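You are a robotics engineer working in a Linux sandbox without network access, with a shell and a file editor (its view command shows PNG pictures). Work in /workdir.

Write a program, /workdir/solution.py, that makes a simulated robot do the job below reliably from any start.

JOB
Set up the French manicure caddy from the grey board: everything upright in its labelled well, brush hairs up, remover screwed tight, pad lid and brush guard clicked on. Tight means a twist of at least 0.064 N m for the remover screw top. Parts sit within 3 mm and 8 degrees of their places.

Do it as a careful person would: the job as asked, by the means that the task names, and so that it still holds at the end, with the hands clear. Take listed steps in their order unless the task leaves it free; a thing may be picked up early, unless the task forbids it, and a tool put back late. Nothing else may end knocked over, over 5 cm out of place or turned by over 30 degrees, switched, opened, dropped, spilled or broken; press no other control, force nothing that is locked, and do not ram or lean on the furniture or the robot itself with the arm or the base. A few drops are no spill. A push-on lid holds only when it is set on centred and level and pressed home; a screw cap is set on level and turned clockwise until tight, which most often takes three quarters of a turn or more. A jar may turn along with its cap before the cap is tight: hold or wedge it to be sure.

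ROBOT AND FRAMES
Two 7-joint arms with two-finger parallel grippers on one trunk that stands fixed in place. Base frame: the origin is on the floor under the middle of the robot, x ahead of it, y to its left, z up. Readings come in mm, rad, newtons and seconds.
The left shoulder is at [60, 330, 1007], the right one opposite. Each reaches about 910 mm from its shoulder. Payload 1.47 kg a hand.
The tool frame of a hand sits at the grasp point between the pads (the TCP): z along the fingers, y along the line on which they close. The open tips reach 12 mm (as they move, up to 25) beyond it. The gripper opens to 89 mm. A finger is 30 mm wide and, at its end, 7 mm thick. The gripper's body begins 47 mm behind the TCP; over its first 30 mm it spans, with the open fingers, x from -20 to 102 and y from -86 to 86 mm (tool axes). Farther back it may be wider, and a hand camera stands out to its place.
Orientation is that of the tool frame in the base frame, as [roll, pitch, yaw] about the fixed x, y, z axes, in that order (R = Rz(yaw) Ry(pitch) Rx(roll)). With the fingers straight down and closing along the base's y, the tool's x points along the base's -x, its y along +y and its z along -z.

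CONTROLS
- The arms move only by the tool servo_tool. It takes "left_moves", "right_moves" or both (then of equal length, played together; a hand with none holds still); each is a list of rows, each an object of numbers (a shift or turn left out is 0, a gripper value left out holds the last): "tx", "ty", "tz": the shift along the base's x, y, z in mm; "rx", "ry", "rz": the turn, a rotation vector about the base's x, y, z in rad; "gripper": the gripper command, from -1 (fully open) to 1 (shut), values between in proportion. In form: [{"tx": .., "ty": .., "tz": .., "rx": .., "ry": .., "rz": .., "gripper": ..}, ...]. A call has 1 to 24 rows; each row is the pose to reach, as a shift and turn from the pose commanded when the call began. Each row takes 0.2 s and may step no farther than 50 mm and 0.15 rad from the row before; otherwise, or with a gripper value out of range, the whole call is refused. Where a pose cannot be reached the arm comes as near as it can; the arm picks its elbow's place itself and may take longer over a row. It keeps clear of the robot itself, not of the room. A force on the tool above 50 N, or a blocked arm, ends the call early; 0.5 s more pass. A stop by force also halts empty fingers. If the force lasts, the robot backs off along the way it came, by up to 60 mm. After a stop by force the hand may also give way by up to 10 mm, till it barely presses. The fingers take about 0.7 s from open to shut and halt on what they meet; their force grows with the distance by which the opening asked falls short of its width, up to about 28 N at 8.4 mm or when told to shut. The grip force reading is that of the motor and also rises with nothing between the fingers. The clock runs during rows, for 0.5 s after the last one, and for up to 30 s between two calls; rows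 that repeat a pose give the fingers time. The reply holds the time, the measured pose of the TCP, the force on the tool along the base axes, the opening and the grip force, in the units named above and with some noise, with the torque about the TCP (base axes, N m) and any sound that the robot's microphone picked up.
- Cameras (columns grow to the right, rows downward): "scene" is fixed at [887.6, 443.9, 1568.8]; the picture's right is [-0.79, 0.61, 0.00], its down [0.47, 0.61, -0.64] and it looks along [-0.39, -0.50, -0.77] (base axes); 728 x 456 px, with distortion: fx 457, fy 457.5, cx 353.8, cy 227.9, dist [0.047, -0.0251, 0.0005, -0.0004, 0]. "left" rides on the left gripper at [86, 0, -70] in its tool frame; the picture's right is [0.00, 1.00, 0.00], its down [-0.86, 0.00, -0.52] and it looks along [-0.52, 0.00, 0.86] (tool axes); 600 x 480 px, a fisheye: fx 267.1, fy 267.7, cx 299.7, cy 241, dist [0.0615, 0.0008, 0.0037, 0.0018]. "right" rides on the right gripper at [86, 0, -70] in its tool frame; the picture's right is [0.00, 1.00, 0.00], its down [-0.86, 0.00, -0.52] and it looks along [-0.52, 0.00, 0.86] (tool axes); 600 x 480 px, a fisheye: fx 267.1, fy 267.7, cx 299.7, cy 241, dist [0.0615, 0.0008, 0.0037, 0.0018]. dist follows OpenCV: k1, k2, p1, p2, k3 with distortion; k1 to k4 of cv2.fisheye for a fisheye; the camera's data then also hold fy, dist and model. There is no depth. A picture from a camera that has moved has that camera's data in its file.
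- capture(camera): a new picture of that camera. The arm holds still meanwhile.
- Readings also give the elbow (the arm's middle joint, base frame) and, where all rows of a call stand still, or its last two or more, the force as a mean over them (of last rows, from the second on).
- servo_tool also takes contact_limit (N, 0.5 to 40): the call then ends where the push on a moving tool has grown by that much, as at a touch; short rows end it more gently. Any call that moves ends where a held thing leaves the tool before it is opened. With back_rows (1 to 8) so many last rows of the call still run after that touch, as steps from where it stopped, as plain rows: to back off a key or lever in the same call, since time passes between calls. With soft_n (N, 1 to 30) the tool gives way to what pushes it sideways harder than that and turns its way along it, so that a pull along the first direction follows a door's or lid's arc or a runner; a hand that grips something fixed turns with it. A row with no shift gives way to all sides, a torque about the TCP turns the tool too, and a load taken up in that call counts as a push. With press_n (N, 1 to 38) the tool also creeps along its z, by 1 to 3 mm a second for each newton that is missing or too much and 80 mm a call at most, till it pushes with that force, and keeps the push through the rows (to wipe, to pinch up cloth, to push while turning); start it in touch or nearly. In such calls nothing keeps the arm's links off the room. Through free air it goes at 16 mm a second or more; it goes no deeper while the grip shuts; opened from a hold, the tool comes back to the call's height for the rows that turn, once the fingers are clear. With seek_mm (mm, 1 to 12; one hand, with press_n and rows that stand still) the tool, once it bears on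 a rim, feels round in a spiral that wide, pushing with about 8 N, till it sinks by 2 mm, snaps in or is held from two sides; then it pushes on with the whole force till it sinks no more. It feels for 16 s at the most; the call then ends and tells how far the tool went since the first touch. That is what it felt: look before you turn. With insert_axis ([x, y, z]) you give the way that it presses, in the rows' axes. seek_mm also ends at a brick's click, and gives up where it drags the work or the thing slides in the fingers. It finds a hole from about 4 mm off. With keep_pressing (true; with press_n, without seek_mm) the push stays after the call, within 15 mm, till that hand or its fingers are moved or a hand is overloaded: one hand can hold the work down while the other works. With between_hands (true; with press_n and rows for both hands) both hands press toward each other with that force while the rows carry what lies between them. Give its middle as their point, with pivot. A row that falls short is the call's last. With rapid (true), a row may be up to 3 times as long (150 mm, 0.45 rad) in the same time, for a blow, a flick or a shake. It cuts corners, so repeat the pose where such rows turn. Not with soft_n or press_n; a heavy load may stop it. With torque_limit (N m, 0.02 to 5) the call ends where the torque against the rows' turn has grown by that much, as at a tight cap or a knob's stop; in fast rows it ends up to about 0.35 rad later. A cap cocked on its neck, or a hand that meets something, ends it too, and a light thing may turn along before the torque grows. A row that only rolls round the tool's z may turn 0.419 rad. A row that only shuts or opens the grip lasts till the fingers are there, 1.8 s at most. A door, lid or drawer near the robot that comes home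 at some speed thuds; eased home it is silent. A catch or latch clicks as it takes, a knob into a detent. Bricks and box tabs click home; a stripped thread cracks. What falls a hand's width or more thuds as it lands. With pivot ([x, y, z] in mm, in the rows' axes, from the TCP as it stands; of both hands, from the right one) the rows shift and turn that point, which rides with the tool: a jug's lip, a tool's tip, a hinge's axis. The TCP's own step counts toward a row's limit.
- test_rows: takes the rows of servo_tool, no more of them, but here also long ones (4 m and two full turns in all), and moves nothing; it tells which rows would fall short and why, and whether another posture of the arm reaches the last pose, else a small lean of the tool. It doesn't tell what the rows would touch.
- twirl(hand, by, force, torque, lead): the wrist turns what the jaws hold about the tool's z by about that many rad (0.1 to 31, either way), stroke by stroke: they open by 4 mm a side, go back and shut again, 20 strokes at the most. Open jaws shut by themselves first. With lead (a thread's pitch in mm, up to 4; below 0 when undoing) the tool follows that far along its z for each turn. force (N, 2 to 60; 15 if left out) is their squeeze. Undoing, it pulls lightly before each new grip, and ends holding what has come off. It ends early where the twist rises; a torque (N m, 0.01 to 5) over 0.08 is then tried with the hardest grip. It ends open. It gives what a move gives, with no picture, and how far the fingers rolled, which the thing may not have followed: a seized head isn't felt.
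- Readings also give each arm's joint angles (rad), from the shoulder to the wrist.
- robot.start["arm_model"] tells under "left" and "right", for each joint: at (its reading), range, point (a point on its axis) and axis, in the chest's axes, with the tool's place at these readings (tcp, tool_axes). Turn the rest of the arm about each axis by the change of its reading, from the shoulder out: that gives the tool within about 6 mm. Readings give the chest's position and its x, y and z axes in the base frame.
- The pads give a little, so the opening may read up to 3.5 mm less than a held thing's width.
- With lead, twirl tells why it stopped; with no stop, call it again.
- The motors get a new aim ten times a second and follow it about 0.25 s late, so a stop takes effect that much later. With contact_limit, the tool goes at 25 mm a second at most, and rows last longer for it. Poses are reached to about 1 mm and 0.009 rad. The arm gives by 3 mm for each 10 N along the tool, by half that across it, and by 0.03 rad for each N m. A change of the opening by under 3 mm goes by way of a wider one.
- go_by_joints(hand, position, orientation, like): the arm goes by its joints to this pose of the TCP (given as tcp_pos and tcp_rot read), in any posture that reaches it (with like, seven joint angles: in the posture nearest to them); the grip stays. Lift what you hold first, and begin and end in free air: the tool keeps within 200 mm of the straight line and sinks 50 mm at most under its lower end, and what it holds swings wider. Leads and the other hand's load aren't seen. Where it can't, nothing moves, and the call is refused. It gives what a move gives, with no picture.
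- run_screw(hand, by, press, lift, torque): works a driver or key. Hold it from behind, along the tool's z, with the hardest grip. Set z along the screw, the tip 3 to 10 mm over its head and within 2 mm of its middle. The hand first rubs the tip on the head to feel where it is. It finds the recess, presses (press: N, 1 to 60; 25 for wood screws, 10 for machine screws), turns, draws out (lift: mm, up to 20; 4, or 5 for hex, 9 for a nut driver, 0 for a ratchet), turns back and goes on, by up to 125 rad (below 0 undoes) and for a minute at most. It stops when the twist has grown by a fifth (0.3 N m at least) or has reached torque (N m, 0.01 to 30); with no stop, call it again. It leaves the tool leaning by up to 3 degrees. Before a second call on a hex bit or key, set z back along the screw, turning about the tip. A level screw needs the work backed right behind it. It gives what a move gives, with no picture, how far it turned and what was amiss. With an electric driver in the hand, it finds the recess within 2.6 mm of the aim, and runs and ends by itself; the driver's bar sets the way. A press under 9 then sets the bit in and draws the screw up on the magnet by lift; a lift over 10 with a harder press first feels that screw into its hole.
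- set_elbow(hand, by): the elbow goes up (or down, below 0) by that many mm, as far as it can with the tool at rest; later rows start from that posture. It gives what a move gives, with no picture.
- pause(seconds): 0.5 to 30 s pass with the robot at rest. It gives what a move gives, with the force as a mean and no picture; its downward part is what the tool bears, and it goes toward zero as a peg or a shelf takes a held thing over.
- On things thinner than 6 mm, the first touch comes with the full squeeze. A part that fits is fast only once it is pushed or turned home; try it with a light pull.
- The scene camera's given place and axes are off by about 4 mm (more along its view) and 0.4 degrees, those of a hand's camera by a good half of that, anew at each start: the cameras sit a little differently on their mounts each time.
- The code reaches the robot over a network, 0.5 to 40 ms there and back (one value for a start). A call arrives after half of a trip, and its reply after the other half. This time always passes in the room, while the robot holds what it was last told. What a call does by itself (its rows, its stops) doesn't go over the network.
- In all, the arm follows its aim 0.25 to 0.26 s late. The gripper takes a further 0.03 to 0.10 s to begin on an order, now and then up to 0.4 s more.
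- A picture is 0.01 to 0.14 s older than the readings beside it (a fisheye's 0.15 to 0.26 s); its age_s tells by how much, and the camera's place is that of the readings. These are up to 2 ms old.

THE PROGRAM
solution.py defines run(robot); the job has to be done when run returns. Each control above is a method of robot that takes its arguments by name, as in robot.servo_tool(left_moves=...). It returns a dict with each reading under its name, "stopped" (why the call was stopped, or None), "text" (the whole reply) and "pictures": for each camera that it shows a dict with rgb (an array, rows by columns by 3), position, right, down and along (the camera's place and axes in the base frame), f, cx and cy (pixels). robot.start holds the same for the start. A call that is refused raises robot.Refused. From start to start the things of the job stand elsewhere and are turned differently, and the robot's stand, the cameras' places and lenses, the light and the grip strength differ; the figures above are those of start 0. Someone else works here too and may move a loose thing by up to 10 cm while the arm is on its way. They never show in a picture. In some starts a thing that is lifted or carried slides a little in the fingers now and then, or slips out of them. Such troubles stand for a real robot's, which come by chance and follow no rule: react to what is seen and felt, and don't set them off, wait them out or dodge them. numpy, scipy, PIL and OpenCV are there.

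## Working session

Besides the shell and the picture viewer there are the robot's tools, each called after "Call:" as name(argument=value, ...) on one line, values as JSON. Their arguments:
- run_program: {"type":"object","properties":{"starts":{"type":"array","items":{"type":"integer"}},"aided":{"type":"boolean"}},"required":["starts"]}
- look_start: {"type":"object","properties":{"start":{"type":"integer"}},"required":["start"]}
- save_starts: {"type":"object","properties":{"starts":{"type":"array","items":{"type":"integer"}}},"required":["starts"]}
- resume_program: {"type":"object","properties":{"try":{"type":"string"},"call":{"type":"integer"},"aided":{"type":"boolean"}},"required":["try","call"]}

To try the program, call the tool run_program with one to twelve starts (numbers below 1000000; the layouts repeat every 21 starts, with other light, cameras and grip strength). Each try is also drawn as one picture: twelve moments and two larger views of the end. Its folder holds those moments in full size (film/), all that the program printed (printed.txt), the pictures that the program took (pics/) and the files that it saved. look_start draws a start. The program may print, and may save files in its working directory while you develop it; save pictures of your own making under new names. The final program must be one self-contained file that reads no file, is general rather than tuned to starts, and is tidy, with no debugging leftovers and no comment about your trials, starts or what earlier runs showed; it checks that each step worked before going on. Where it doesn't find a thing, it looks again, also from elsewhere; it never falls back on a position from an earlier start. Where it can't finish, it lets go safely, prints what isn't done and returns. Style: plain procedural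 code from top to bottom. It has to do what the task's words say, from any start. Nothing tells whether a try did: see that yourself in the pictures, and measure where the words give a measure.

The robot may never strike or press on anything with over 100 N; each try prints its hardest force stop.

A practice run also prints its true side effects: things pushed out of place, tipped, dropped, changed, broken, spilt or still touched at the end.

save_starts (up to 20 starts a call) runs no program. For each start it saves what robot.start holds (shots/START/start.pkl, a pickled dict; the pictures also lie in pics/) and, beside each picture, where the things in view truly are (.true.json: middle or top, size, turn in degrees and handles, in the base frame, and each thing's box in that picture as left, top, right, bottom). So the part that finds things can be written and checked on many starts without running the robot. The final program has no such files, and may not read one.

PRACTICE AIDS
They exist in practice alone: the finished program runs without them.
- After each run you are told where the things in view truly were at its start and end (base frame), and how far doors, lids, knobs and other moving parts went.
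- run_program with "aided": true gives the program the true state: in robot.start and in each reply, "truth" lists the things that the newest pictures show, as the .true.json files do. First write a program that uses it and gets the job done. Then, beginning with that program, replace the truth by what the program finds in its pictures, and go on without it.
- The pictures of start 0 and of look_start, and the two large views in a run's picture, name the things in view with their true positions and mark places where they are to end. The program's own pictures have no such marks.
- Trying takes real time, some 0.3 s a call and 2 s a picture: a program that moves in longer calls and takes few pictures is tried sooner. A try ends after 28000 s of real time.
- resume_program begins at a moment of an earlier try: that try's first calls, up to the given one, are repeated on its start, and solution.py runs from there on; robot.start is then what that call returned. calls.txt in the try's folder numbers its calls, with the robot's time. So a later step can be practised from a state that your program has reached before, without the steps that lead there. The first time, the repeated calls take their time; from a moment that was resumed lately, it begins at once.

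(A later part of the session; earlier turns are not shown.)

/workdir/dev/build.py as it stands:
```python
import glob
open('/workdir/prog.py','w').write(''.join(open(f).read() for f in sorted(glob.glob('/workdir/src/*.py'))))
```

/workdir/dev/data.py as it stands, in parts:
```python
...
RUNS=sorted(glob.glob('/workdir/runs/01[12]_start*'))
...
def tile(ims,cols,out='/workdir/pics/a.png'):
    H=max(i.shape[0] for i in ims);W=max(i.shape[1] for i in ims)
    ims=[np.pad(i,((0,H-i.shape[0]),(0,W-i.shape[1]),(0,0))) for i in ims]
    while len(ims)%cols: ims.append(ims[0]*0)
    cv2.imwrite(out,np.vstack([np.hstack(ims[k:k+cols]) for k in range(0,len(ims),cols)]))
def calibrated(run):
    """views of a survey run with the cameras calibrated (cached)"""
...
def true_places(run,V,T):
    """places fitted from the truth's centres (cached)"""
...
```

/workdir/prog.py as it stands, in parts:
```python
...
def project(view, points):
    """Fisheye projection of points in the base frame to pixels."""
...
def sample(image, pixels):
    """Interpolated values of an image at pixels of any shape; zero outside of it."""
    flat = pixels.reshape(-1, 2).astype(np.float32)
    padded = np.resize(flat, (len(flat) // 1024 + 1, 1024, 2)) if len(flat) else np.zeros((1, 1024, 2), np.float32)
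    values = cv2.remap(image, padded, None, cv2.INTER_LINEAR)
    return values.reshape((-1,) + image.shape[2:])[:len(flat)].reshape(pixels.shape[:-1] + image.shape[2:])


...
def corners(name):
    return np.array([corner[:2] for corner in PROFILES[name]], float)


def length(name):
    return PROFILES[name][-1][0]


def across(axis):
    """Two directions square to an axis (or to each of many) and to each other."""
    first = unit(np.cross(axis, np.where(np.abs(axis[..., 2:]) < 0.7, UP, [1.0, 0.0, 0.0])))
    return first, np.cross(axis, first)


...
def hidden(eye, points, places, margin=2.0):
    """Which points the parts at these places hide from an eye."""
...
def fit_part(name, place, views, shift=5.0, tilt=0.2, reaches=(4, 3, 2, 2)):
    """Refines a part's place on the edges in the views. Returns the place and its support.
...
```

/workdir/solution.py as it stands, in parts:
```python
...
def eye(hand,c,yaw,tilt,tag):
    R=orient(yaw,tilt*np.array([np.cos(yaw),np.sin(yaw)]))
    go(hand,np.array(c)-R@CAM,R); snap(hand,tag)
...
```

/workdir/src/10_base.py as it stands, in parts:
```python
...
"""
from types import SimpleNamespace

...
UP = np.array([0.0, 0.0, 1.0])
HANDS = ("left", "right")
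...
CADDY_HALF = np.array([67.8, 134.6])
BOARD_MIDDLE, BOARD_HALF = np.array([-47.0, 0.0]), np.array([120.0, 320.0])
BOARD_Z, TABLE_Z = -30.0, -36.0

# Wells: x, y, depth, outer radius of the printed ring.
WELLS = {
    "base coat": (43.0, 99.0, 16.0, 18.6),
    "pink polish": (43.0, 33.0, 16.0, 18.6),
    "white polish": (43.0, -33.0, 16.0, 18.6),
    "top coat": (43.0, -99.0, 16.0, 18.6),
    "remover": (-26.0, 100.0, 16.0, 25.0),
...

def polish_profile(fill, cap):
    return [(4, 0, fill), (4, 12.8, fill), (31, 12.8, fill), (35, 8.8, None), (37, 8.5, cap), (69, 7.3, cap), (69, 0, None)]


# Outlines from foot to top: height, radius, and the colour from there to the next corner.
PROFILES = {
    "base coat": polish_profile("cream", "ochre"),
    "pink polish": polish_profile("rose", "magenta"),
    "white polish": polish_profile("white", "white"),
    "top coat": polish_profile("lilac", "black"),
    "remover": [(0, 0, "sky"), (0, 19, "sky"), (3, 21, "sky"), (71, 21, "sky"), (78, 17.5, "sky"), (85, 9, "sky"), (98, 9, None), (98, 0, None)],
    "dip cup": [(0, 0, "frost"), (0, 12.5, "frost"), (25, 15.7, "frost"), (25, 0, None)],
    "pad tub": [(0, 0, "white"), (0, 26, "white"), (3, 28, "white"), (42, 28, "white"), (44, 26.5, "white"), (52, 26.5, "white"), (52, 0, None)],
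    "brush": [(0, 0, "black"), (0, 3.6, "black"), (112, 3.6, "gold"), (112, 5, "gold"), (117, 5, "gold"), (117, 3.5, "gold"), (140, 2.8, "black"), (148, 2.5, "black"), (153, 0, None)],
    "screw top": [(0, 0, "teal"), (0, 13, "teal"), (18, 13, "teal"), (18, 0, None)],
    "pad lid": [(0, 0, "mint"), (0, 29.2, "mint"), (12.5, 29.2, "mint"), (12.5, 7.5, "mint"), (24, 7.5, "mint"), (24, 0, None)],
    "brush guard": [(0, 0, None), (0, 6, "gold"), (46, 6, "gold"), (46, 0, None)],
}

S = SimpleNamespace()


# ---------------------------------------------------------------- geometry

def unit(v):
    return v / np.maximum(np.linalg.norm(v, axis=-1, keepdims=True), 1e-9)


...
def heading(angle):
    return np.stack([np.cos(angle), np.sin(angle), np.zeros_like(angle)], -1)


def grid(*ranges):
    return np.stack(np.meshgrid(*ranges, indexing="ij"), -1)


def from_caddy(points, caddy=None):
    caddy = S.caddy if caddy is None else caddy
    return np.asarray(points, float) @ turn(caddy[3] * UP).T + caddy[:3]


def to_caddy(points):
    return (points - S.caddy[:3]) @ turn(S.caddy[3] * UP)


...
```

View /workdir/pics/a.png

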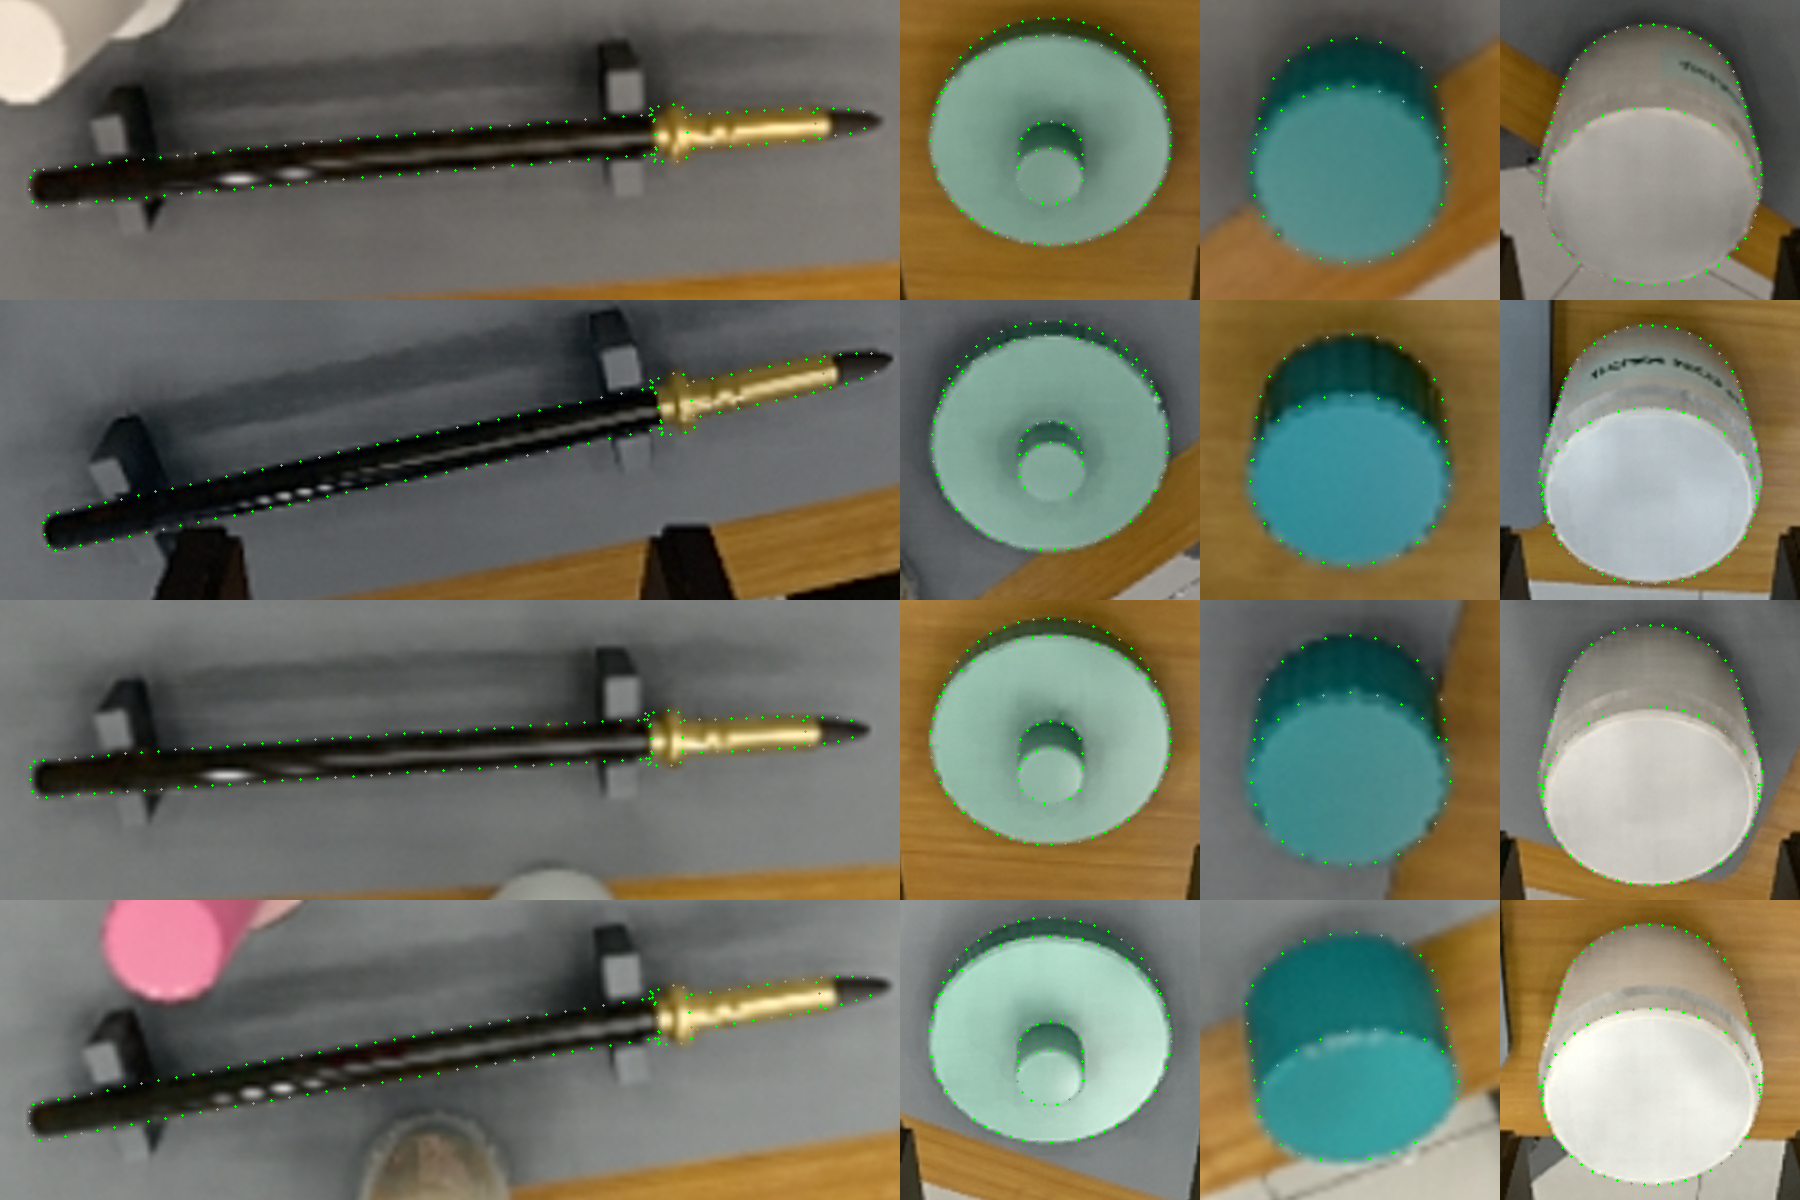

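```bash
cd /workdir; python3 - <<'E'
import re
s=open('/workdir/src/10_base.py').read()
a=s.index('def polish_profile'); b=s.index('S = SimpleNamespace()')
s=s[:a]+'''def polish_profile(fill, cap):
    return [(5, 0, fill), (5, 13.1, fill), (30, 13, fill), (35.7, 8.9, cap), (69, 7, cap), (69, 0, None)]


# Outlines from foot to top: height, radius, and the colour from there to the next corner.
PROFILES = {
    "remover": [(0, 0, "sky"), (0, 19.3, "sky"), (3.5, 21, "sky"), (69, 21, "sky"), (77.5, 17.4, "sky"),
                (85, 8.8, "sky"), (97.7, 8.9, None), (97.7, 0, None)],
    "pad lid": [(0, 0, "mint"), (0, 28.9, "mint"), (11.5, 28.9, "mint"), (11.5, 7.5, "mint"),
                (23.5, 7.5, "mint"), (23.5, 0, None)],
    "pad tub": [(0, 0, "white"), (0, 26.5, "white"), (2.2, 28, "white"), (43, 28, "white"),
                (44.3, 27, "white"), (51.6, 26, "white"), (51.6, 0, None)],
    "pink polish": polish_profile("rose", "magenta"),
    "top coat": polish_profile("lilac", "black"),
    "base coat": polish_profile("cream", "ochre"),
    "white polish": polish_profile("white", "white"),
    "brush": [(0, 0, "black"), (0, 3.4, "black"), (111.5, 3.5, "gold"), (113.5, 3.6, "gold"), (115, 4.9, "gold"),
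              (117, 3.3, "gold"), (141, 2.7, "black"), (148, 2, "black"), (153, 0, None)],
    "screw top": [(0, 0, None), (0, 13, "teal"), (17.3, 12.9, "teal"), (17.3, 0, None)],
    "dip cup": [(0.5, 0, "frost"), (0.5, 13.1, "frost"), (25.2, 16, "frost"), (25.2, 0, None)],
    "brush guard": [(0, 0, None), (0, 6, "gold"), (46, 5.7, "gold"), (46, 0, None)],
}

'''+s[b:]
open('/workdir/src/10_base.py','w').write(s)
E
cat > src/50_find.py <<'E'


# ---------------------------------------------------------------- finding parts

def balance_colours(views):
    """Sets each camera's gain so that the board reads as a neutral grey of 100."""
    places = grid(np.arange(-160, 70, 10), np.r_[-310:-150:10, 160:310:10], [BOARD_Z]).reshape(-1, 3)
    for hand in HANDS:
        colours = []
        for view in views:
            pixels = project(view, from_caddy(places))
            if view.hand == hand:
                colours.append(sample(view.image, pixels[sample(view.free, pixels) > 0.99]))
        S.gain[hand] = np.float32(100 / np.median(np.concatenate(colours), axis=0))


def hues(view):
    """Each pixel's brightness, redness and blueness."""
    red, green, blue = np.moveaxis(view.image * S.gain[view.hand], 2, 0)
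    level = (red + green + blue) / 3 + 15
    return np.stack([np.log(level / 115), (red - green) / level, (blue - green) / level], -1)


def surface_points(name, count=120):
    """Evenly spread points on a part: their coordinates, normals and colours, in its own frame."""
    shape = corners(name)
    runs = np.diff(shape, axis=0)
    steps = (np.arange(50) + 0.5) / 50
    fine = (shape[:-1, None] + runs[:, None] * steps[:, None]).reshape(-1, 2)
    area = np.cumsum(fine[:, 1] * np.repeat(np.linalg.norm(runs, axis=1), 50))
    index = np.searchsorted(area, (np.arange(count) + 0.5) / count * area[-1])
    ways, normals = heading(np.arange(count) * 2.39996), unit(runs[:, ::-1] * [-1, 1])[index // 50]
    return (ways * fine[index, 1:] + UP * fine[index, :1], ways * normals[:, 1:] + UP * normals[:, :1],
            [PROFILES[name][k][2] for k in index // 50])
E
rm runs/011*/places.pkl
cat > dev/t6.py <<'E'
from data import *
acc={}
for run in RUNS:
    V,T=calibrated(run); pl=true_places(run,V,T); S.gain={}; balance_colours([v for v in V if v.tag in('cal','survey')])
    for v in V:
        H=hues(v)
        for n,p in pl.items():
            if np.linalg.norm(p[0]-v.eye)>380: continue
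            P,N,C=surface_points(n,300); A=np.array([*across(p[1]),p[1]]); P=p[0]+P@A; N=N@A
            uv=project(v,P); f=(N*unit(v.eye-P)).sum(1); k=(f>.45)&(sample(v.free,uv)>.99)
            if not k.any(): continue
            k[k]=~hidden(v.eye,P[k],pl,-.5)
            for c,h in zip(np.array(C)[k],sample(H,uv[k])): acc.setdefault((str(c),n),[]).append(h)
        for nm,P in [('board',grid([-120,-60,0],[-290,-240,240,290],[-30.])),('wood',grid([-120,-60,0],[-490,-440,440,490],[-36.])),('caddy',grid([-10,0,60],[-60,0,66],[0.]))]:
            uv=project(v,from_caddy(P.reshape(-1,3))); acc.setdefault(('~',nm),[]).extend(sample(H,uv[sample(v.free,uv)>.99]))
for k in sorted(acc):
    a=np.array(acc[k]); q=np.percentile(a,[5,16,50,84,95],axis=0)
    print('%-8s%-13s'%k,q[:,0],q[:,1],q[:,2])
E
cd dev; time python3 t6.py
```

```text
None    remover       [-0.1   0.06  0.33  0.59  0.75] [-0.15 -0.1   0.02  0.05  0.09] [-0.11 -0.07 -0.03 -0.01  0.02]
black   brush         [-1.82 -1.65 -1.29 -0.71 -0.37] [-0.05  0.    0.06  0.14  0.21] [-0.33 -0.24 -0.11 -0.02  0.02]
black   top coat      [-1.82 -1.7  -1.43 -0.91 -0.34] [0.01 0.05 0.21 0.4  0.49] [-0.45 -0.33 -0.15 -0.01  0.05]
cream   base coat     [-0.65 -0.42  0.01  0.35  0.47] [0.09 0.11 0.14 0.22 0.28] [-0.4  -0.31 -0.21 -0.16 -0.13]
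frost   dip cup       [0.02 0.1  0.23 0.36 0.45] [0.   0.01 0.02 0.05 0.08] [-0.1  -0.07 -0.05 -0.03 -0.02]
gold    brush         [-0.53 -0.35 -0.09  0.33  0.51] [0.12 0.15 0.2  0.26 0.29] [-0.67 -0.58 -0.44 -0.33 -0.28]
gold    brush guard   [-0.88 -0.7  -0.46  0.06  0.5 ] [0.12 0.19 0.26 0.36 0.41] [-0.82 -0.76 -0.63 -0.39 -0.23]
lilac   top coat      [-0.59 -0.32  0.12  0.46  0.59] [0.02 0.02 0.05 0.12 0.21] [-0.12 -0.04  0.01  0.03  0.04]
magenta pink polish   [-0.43 -0.3  -0.03  0.33  0.44] [0.54 0.64 0.83 1.01 1.16] [0.09 0.15 0.2  0.26 0.29]
mint    pad lid       [-0.75 -0.02  0.3   0.43  0.49] [-0.47 -0.28 -0.23 -0.18 -0.13] [-0.22 -0.14 -0.11 -0.1  -0.08]
ochre   base coat     [-0.46 -0.37 -0.17  0.21  0.35] [0.24 0.28 0.36 0.41 0.45] [-0.77 -0.7  -0.59 -0.43 -0.34]
rose    pink polish   [-0.68 -0.42  0.06  0.4   0.53] [0.25 0.31 0.38 0.51 0.62] [-0.22 -0.1  -0.03 -0.01  0.01]
sky     remover       [-0.59 -0.25  0.14  0.41  0.53] [-0.4  -0.24 -0.18 -0.14  0.04] [-0.08 -0.05 -0.02 -0.    0.02]
teal    screw top     [-1.06 -0.86 -0.14  0.05  0.17] [-0.98 -0.92 -0.74 -0.46 -0.28] [-0.07 -0.01  0.02  0.04  0.05]
white   pad tub       [-0.33 -0.04  0.49  0.65  0.73] [0.02 0.03 0.04 0.08 0.13] [-0.16 -0.11 -0.05 -0.03 -0.02]
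white   white polish  [-0.41 -0.07  0.29  0.58  0.71] [0.02 0.03 0.05 0.09 0.15] [-0.15 -0.1  -0.07 -0.04 -0.03]
~       board         [-0.52 -0.27 -0.    0.12  0.28] [-0.17 -0.02 -0.    0.01  0.05] [-0.09 -0.02  0.    0.01  0.02]
~       caddy         [0.39 0.46 0.54 0.63 0.69] [0.17 0.19 0.21 0.22 0.23] [-0.07 -0.07 -0.06 -0.05 -0.04]
~       wood          [-0.18 -0.12 -0.03  0.07  0.17] [0.28 0.4  0.45 0.5  0.52] [-0.7  -0.65 -0.57 -0.48 -0.11]
real	0m47.332s
user	0m46.188s
sys	0m0.755s
```

```bash
cd /workdir; python3 - <<'E'
s=open('/workdir/src/10_base.py').read()
s=s.replace('''S = SimpleNamespace()
''','''# Colours: means and spreads of brightness, redness and blueness, the board being zero.
COLOURS = {
    "black": ((-1.35, 0.10, -0.12), (0.45, 0.15, 0.14)),
    "cream": ((0.00, 0.16, -0.23), (0.38, 0.055, 0.075)),
    "frost": ((0.23, 0.03, -0.05), (0.16, 0.035, 0.035)),
    "gold": ((-0.30, 0.25, -0.56), (0.40, 0.08, 0.17)),
    "lilac": ((0.10, 0.06, 0.00), (0.38, 0.05, 0.04)),
    "magenta": ((0.00, 0.83, 0.20), (0.32, 0.20, 0.08)),
    "mint": ((0.25, -0.24, -0.12), (0.30, 0.07, 0.04)),
    "ochre": ((-0.10, 0.35, -0.57), (0.30, 0.065, 0.13)),
    "rose": ((0.03, 0.40, -0.04), (0.40, 0.10, 0.055)),
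    "sky": ((0.12, -0.19, -0.02), (0.33, 0.06, 0.035)),
    "teal": ((-0.30, -0.70, 0.02), (0.45, 0.23, 0.06)),
    "white": ((0.35, 0.05, -0.065), (0.33, 0.04, 0.04)),
}
HUE_LOW, HUE_STEP, HUE_BINS = np.array([-2.0, -1.2, -1.0]), np.array([0.14, 0.03, 0.03]), (21, 84, 48)

# The height of the point on each part's axis by whose colour it is first sought.
TELLTALE = {"remover": (60, "sky"), "pad lid": (8, "mint"), "pad tub": (35, "white"),
            "pink polish": (52, "magenta"), "top coat": (22, "lilac"), "base coat": (22, "cream"),
            "white polish": (26, "white"), "brush": (128, "gold"), "screw top": (9, "teal"),
            "dip cup": (13, "frost"), "brush guard": (25, "gold")}

S = SimpleNamespace()
''')
open('/workdir/src/10_base.py','w').write(s)
s=open('/workdir/src/50_find.py').read()
a=s.index('def hues'); b=s.index('def surface_points')
s=s[:a]+'''def sort_colours(view):
    """Notes each pixel's colour bin and, per colour, how much a bin speaks for that colour."""
    red, green, blue = np.moveaxis(view.image * S.gain[view.hand], 2, 0)
    level = (red + green + blue) / 3 + 15
    hues = np.stack([np.log(level / 115), (red - green) / level, (blue - green) / level], -1)
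    bins = np.ravel_multi_index(np.int32((hues - HUE_LOW) / HUE_STEP).transpose(2, 0, 1), HUE_BINS, mode="clip")
    counts = np.bincount(bins[view.free > 0], minlength=np.prod(HUE_BINS)).reshape(HUE_BINS)
    usual = ndimage.gaussian_filter(counts / counts.sum(), 0.7).ravel() + 2e-6
    view.bins = np.where(view.free > 0, bins, len(usual)).astype(np.int32)
    view.odds = {colour: np.float32(np.r_[np.minimum(np.log(0.15 + colour_share(colour) / usual), 2.5), 0])
                 for colour in COLOURS}
    view.odds[None] = np.zeros(len(usual) + 1, np.float32)


@cache
def colour_share(colour):
    mean, spread = COLOURS[colour]
    hues = HUE_LOW + (grid(*map(np.arange, HUE_BINS)) + 0.5) * HUE_STEP
    share = (1 + (((hues - mean) / spread) ** 2).sum(-1) / 8) ** -5.5
    return (share / share.sum()).ravel()


def bins_at(view, bins, points):
    pixels = np.int32(project(view, points) + 0.5)
    return bins[np.clip(pixels[..., 1], 0, bins.shape[0] - 1), np.clip(pixels[..., 0], 0, bins.shape[1] - 1)]


def unclaimed_bins(view, name):
    """A view's colour bins, blanked where the other known parts are."""
    if not hasattr(view, "bins"):
        sort_colours(view)
    taken = np.zeros(view.bins.shape, np.uint8)
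    for other, (foot, axis) in S.places.items():
        if other != name and unit(foot - view.eye) @ view.axes[:, 2] > 0.1:
            ways = heading(np.arange(16) * np.pi / 8)[:, :2] @ np.array(across(axis))
            rings = [project(view, foot + height * axis + (radius + 1.5) * ways) for height, radius in corners(other)]
            for pair in zip(rings, rings[1:]):
                cv2.fillConvexPoly(taken, cv2.convexHull(np.int32(np.concatenate(pair) + 0.5)), 1)
    return np.where(taken, np.prod(HUE_BINS), view.bins)


@cache
'''+s[b:]+'''

def colour_match(name, middles, axes, views, bins, count=120):
    """How well the views' colours agree with a part at each of many places."""
    points, normals, colours = surface_points(name, count)
    frames = np.stack([*across(axes), axes], 1)
    points, normals = middles[:, None] + (points - UP * length(name) / 2) @ frames, normals @ frames
    total = np.zeros(len(middles))
    for view, view_bins in zip(views, bins):
        facing = np.maximum(np.einsum("hpk,hk->hp", normals, unit(view.eye - middles)), 0)
        found = bins_at(view, view_bins, points)
        for colour in set(colours):
            chosen = np.array([c == colour for c in colours])
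            total += (view.odds[colour][found[:, chosen]] * facing[:, chosen]).sum(1)
    return total * 4 / count / len(views)


def views_of(point, views, most=6):
    """The nearest views that show a point."""
    showing = [view for view in views if sample(view.free, project(view, point[None]))[0] > 0.99]
    return sorted(showing, key=lambda view: np.linalg.norm(view.eye - point))[:most]


def match_part(name, middles, axes, views, bins, shift):
    """Starting from the best of many guesses, the place at which a part's colours match best."""
    random, tilt = np.random.default_rng(0), min(0.35, 2 * shift / length(name))
    for count in (40, 40, 60, 60, 120, 120, 120):
        order = np.argsort(-colour_match(name, middles, axes, views, bins, count))
        parents = order[np.arange(90) % 5]
        noise = random.normal(size=(2, 90, 3)) * (np.arange(90) >= 5)[:, None]
        middles, axes = middles[parents] + shift * noise[0], unit(axes[parents] + tilt * noise[1])
        shift, tilt = 0.7 * shift, 0.75 * tilt
    return middles[0] - axes[0] * length(name) / 2, axes[0]


def judge(name, place, views, bins):
    """Fits a part on the edges, either way up. Returns its place and how sure that is."""
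    results = []
    for foot, axis in (place, (place[0] + place[1] * length(name), -place[1])):
        match = colour_match(name, (foot + axis * length(name) / 2)[None], axis[None], views, bins)[0]
        if not results or match > 0.8 * results[0][2]:
            (foot, axis), support = fit_part(name, (foot, axis), views)
            match = colour_match(name, (foot + axis * length(name) / 2)[None], axis[None], views, bins)[0]
            results.append(((foot, axis), support * np.clip(match, 0.01, 1) ** 0.5 * (1 + 0.05 * axis[2]), match))
    return max(results, key=lambda result: result[1])[:2]


def search(names, views, low, high):
    """Seeks parts in a box of the caddy's frame, and notes the places of those it finds."""
    cells = from_caddy(grid(*[np.arange(a, b, 3.5) for a, b in zip(low, high)])).astype(np.float32)
    pixels = []
    for view in views:
        pixel = np.int32(project(view, cells) + 0.5)
        index = np.ravel_multi_index((pixel[..., 1], pixel[..., 0]), view.free.shape, mode="clip")
        pixels.append(np.int32(index * (np.linalg.norm(cells - view.eye, axis=-1) < 420)))
    spiral = np.arange(120)
    lean = np.arccos(1 - (spiral + 0.5) / 60)[:, None]
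    ways = np.vstack([UP, heading(np.arange(90) * np.pi / 45), heading(spiral * 2.39996) * np.sin(lean) + UP * np.cos(lean)])
    for name in names:
        S.places.pop(name, None)
    for name in names:
        height, colour = TELLTALE[name]
        radius = np.interp(height, *corners(name)[1:-1].T)
        bins = {id(view): unclaimed_bins(view, name) for view in views}
        odds = [view.odds[colour][bins[id(view)].ravel()][index] for view, index in zip(views, pixels)]
        votes = ndimage.gaussian_filter(sum(odds) / (sum(o != 0 for o in odds) + 1.5), min(radius, 14) / 8)
        best = (None, 0.0)
        for _ in range(6):
            peak = cells[np.unravel_index(votes.argmax(), votes.shape)].astype(float)
            if votes.max() < 0.1 or best[1] > 0.55:
                break
            votes[np.linalg.norm(cells - peak, axis=-1) < radius + 14] = 0
            near = views_of(peak, views)
            if len(near) < 2:
                continue
            near_bins = [bins[id(view)] for view in near]
            axes = np.tile(ways, (3, 1))
            middles = peak + axes * (length(name) / 2 - height + np.repeat([-9, 0, 9], len(ways))[:, None])
            place = match_part(name, middles, axes, near, near_bins, 2 + radius / 4)
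            best = max(best, judge(name, place, near, near_bins), key=lambda result: result[1])
        S.sure[name] = best[1]
        if best[1] > 0.3:
            S.places[name] = best[0]
'''
open('/workdir/src/50_find.py','w').write(s)
s=open('/workdir/src/10_base.py').read()
s=s.replace('from types import','from functools import cache\nfrom types import')
open('/workdir/src/10_base.py','w').write(s)
E
cat > dev/t7.py <<'E'
from data import *
import time
for run in (RUNS if len(sys.argv)<2 else [r for r in RUNS if r[-2:] in sys.argv[1:]]):
    V,T=calibrated(run); pl=true_places(run,V,T); S.gain={}; S.sure={}; S.places={}
    sv=[v for v in V if v.tag in('cal','survey')]; balance_colours(sv)
    sv=[v for v in V if v.tag=='survey']
    t=time.time(); search(list(PROFILES),sv,(-200,-480,-33),(100,480,50)); o=[]
    for n in PROFILES:
        if n not in S.places: o.append('%s MISSING %.2f'%(n,S.sure[n])); continue
        p=S.places[n]; e=np.linalg.norm(p[0]+p[1]*length(n)/2-T[n]['centre']); a=np.degrees(np.arccos(min(1,p[1]@pl[n][1])))
        o.append(('%s %.2f'%(n[:7],S.sure[n]))+(' BAD(%.1f,%.0f)'%(e,a) if e>2.2 or a>4 else ''))
    print(run[-2:],'%.0fs'%(time.time()-t),'; '.join(o),flush=True)
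E
cd dev; time python3 t7.py
```

```text
21 7s remover 0.74; pad lid 0.83; pad tub 0.64; pink po 0.72; top coa 0.61; base co 0.73; white p 0.71; brush 0.68; screw t 0.78; dip cup 0.32 BAD(1.7,89); brush g 0.74
22 7s remover 0.65 BAD(23.4,180); pad lid 0.73 BAD(11.7,179); pad tub 0.52 BAD(1.0,176); pink po 0.72; top coa 0.74; base co 0.76; white p 0.73; brush 0.68; screw t 0.84; dip cup MISSING 0.15; brush g 0.70
23 5s remover 0.81; pad lid 0.78 BAD(12.7,179); pad tub 0.76; pink po 0.77; top coa 0.68; base co 0.76; white p 0.79; brush 0.71; screw t 0.78 BAD(0.9,5); dip cup 0.39 BAD(2.8,96); brush g 0.81
25 5s remover 0.70; pad lid 0.78; pad tub 0.58; pink po 0.77; top coa 0.66; base co 0.71; white p 0.73; brush 0.70; screw t 0.78; dip cup 0.86; brush g 0.69
26 5s remover 0.73; pad lid 0.78; pad tub 0.65; pink po 0.72; top coa 0.70; base co 0.74; white p 0.75; brush 0.69; screw t 0.89; dip cup 0.83; brush g 0.73
27 6s remover 0.73; pad lid 0.42 BAD(2.1,18); pad tub 0.44; pink po 0.71; top coa 0.78; base co 0.82; white p 0.65; brush 0.72; screw t 0.81; dip cup 0.87; brush g 0.69
28 6s remover 0.64 BAD(24.3,180); pad lid 0.79 BAD(13.0,179); pad tub 0.72; pink po 0.57 BAD(2.2,0); top coa 0.43; base co 0.71; white p 0.65; brush 0.65; screw t 0.80; dip cup 0.52 BAD(0.7,7); brush g 0.75
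29 6s remover 0.70; pad lid 0.72 BAD(12.3,180); pad tub 0.76; pink po 0.64; top coa 0.34 BAD(1.1,9); base co 0.68; white p 0.75; brush 0.68; screw t 0.77; dip cup 0.78; brush g 0.71
real	0m52.997s
user	0m50.283s
sys	0m1.328s
```

```bash
cd /workdir; python3 - <<'E'
s=open('/workdir/src/50_find.py').read()
a=s.index('def sort_colours'); b=s.index('def bins_at')
s=s[:a]+'''def sort_colours(view):
    """Sorts a view's pixels into colour bins, and notes how much each bin speaks for each colour.

    A colour counts for more the rarer it is, on the table and off it.
    """
    red, green, blue = np.moveaxis(view.image * S.gain[view.hand], 2, 0)
    level = (red + green + blue) / 3 + 15
    hues = np.stack([np.log(level / 115), (red - green) / level, (blue - green) / level])
    flat = (grid(*map(np.arange, level.shape))[..., ::-1] - view.centre) / view.focal
    spread = np.linalg.norm(flat, axis=-1, keepdims=True)
    angle = spread / (1 + view.dist[0] * spread ** 2)
    rays = np.concatenate([unit(flat) * np.sin(angle), np.cos(angle)], -1) @ view.axes.T
    ends = to_caddy(view.eye + rays * (view.eye[2] - S.caddy[2] - TABLE_Z) / np.maximum(-rays[..., 2:], 0.01))
    off_table = (ends[..., 0] < WORK_LOW[0] + 15) | (np.abs(ends[..., 1]) > WORK_HIGH[1] + 80)
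    cells = np.int32((hues - HUE_LOW[:, None, None]) / HUE_STEP[:, None, None])
    bins = np.ravel_multi_index((off_table, *cells), (2,) + HUE_BINS, mode="clip")
    counts = np.bincount(bins[view.free > 0], minlength=2 * np.prod(HUE_BINS)).reshape((2,) + HUE_BINS)
    usual = ndimage.gaussian_filter(counts / (counts.sum((1, 2, 3), keepdims=True) + 1), (0, 0.7, 0.7, 0.7)).ravel()
    present, bins = np.unique(bins, return_inverse=True)
    view.bins = np.uint16((bins.reshape(level.shape) + 1) * (view.free > 0))
    view.odds = {None: np.zeros(len(present) + 1, np.float32)}
    for colour in COLOURS:
        ratio = colour_share(colour)[present % np.prod(HUE_BINS)] / (usual[present] + 2e-6)
        view.odds[colour] = np.float32(np.r_[0, np.minimum(np.log(0.15 + ratio), 2.5)])


@cache
def colour_share(colour):
    mean, spread = COLOURS[colour]
    hues = HUE_LOW + (grid(*map(np.arange, HUE_BINS)) + 0.5) * HUE_STEP
    share = (1 + (((hues - mean) / spread) ** 2).sum(-1) / 8) ** -5.5
    return (share / share.sum()).ravel()


'''+s[b:]
s=s.replace("return np.where(taken, np.prod(HUE_BINS), view.bins)","return view.bins * (1 - taken)")
a=s.index('def match_part'); b=s.index('def search')
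s=s[:a]+'''def ground(points):
    """The height of the table, the board or the caddy under points."""
    flat = to_caddy(points)[..., :2]
    height = np.where((np.abs(flat - BOARD_MIDDLE) < BOARD_HALF).all(-1), BOARD_Z, TABLE_Z)
    on_caddy = (np.abs(flat) < CADDY_HALF).all(-1)
    if on_caddy.any():
        height[on_caddy] = 0
        for x, y, depth, radius in WELLS.values():
            height[np.hypot(flat[..., 0] - x, flat[..., 1] - y) < radius + 1] = -depth
    return height + S.caddy[2]


def air_under(name, feet, axes):
    """How far a part would sink from each of many places; negative if it is in the ground."""
    shape = np.vstack([corners(name), (0, corners(name)[1, 1])])
    ways = heading(np.arange(8) * np.pi / 4)
    rings = (shape[:, None, :1] * UP + shape[:, None, 1:] * ways).reshape(-1, 3)
    points = feet[:, None] + rings @ np.stack([*across(axes), axes], 1)
    return (points[..., 2] - ground(points)).min(1)


def match_part(name, middles, axes, views, bins, shift, tilt):
    """Starting from the best of many guesses, the resting place where a part's colours match best."""
    random = np.random.default_rng(0)
    for count in (40, 40, 60, 60, 120, 120, 120):
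        air = air_under(name, middles - axes * length(name) / 2, axes)
        middles = middles - UP * (air - np.clip(air, 0, 14 if name == "brush" else 1))[:, None]
        order = np.argsort(-colour_match(name, middles, axes, views, bins, count))
        parents = order[np.arange(70) % min(5, len(order))]
        noise = random.normal(size=(2, 70, 3)) * (np.arange(70) >= 5)[:, None]
        middles, axes = middles[parents] + shift * noise[0], unit(axes[parents] + tilt * noise[1])
        shift, tilt = 0.7 * shift, 0.75 * tilt
    return middles[0] - axes[0] * length(name) / 2, axes[0]


def judge(name, place, views, bins):
    """Fits a part on the edges. Returns its place and how sure that is, from 0 to 1."""
    (foot, axis), support = fit_part(name, place, views)
    match = colour_match(name, (foot + axis * length(name) / 2)[None], axis[None], views, bins)[0]
    air = air_under(name, foot[None], axis[None])[0]
    amiss = max(-air - 2, air - (14 if name == "brush" else 2), 0)
    return (foot, axis), support * np.clip(match, 0.01, 1) ** 0.5 * (0.96 + 0.04 * axis[2]) / (1 + amiss / 20)


def identify(name, point, views, bins):
    """Tries a part standing, leaning, lying and upside down, with its telltale at a point."""
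    height = TELLTALE[name][0]
    shift = 2 + np.interp(height, *corners(name)[1:-1].T) / 4
    tilt = min(0.3, 2 * shift / length(name))
    around = heading(np.arange(72) * np.pi / 36)
    leaning, steep = unit(UP + 0.35 * around[::6]), unit(UP + np.vstack([around[::6], 2 * around[3::6]]))
    best = (None, 0.0)
    for ways, play in ((UP[None], 0), (leaning, tilt), (np.vstack([around, steep, -steep]), tilt), (-leaning, tilt)):
        axes = np.tile(ways, (3, 1))
        middles = point + axes * (length(name) / 2 - height + np.repeat([-9, 0, 9], len(ways))[:, None])
        place = match_part(name, middles, axes, views, bins, shift, play)
        best = max(best, judge(name, place, views, bins), key=lambda result: result[1])
    return best


'''+s[b:]
a=s.index('    spiral = np.arange(120)'); b=s.index('    for name in names:\n        S.places.pop')
s=s[:a]+s[b:]
a=s.index('            if len(near) < 2:'); b=s.index('        S.sure[name]')
s=s[:a]+'''            if len(near) > 1:
                best = max(best, identify(name, peak, near, [bins[id(view)] for view in near]), key=lambda r: r[1])
'''+s[b:]
open('/workdir/src/50_find.py','w').write(s)
s=open('/workdir/src/10_base.py').read()
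s=s.replace('BOARD_Z, TABLE_Z = -30.0, -36.0\n','BOARD_Z, TABLE_Z = -30.0, -36.0\nWORK_LOW, WORK_HIGH = np.array([-205.0, -520.0, -33.0]), np.array([110.0, 520.0, 60.0])\n')
open('/workdir/src/10_base.py','w').write(s)
E
sed -i 's/(-200,-480,-33),(100,480,50)/WORK_LOW,WORK_HIGH/' dev/t7.py
cd dev; export OMP_NUM_THREADS=1; (python3 t7.py 21 22 23 25 > /tmp/a.txt 2>&1 &  python3 t7.py 26 27 28 29 > /tmp/b.txt 2>&1; wait); cat /tmp/a.txt /tmp/b.txt
```

```text
21 12s remover 0.71; pad lid 0.80; pad tub 0.73; pink po 0.69; top coa 0.60; base co 0.71; white p 0.71; brush 0.65; screw t 0.74; dip cup 0.81; brush g 0.71
22 8s remover 0.77; pad lid 0.75; pad tub 0.65; pink po 0.68; top coa 0.71; base co 0.72; white p 0.74; brush 0.64; screw t 0.81; dip cup 0.81; brush g 0.66
23 10s remover 0.77; pad lid 0.81; pad tub 0.72; pink po 0.73; top coa 0.66; base co 0.73; white p 0.78; brush 0.68; screw t 0.81; dip cup 0.84; brush g 0.77
25 8s remover 0.67; pad lid 0.75; pad tub 0.64; pink po 0.73; top coa 0.63; base co 0.67; white p 0.70; brush 0.67; screw t 0.76; dip cup 0.81; brush g 0.65
26 12s remover 0.70; pad lid 0.75; pad tub 0.73; pink po 0.68; top coa 0.67; base co 0.71; white p 0.72; brush 0.67; screw t 0.85; dip cup 0.79; brush g 0.70
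27 10s remover 0.75; pad lid 0.73; pad tub 0.67; pink po 0.68; top coa 0.74; base co 0.79; white p 0.81; brush 0.69; screw t 0.78; dip cup 0.83; brush g 0.66
28 13s remover 0.77; pad lid 0.82; pad tub 0.78; pink po 0.55; top coa 0.39; base co 0.68; white p 0.63; brush 0.62; screw t 0.80; dip cup 0.61; brush g 0.71
29 12s remover 0.68; pad lid 0.73; pad tub 0.72; pink po 0.62; top coa 0.52; base co 0.66; white p 0.73; brush 0.65; screw t 0.72; dip cup 0.75; brush g 0.68
```

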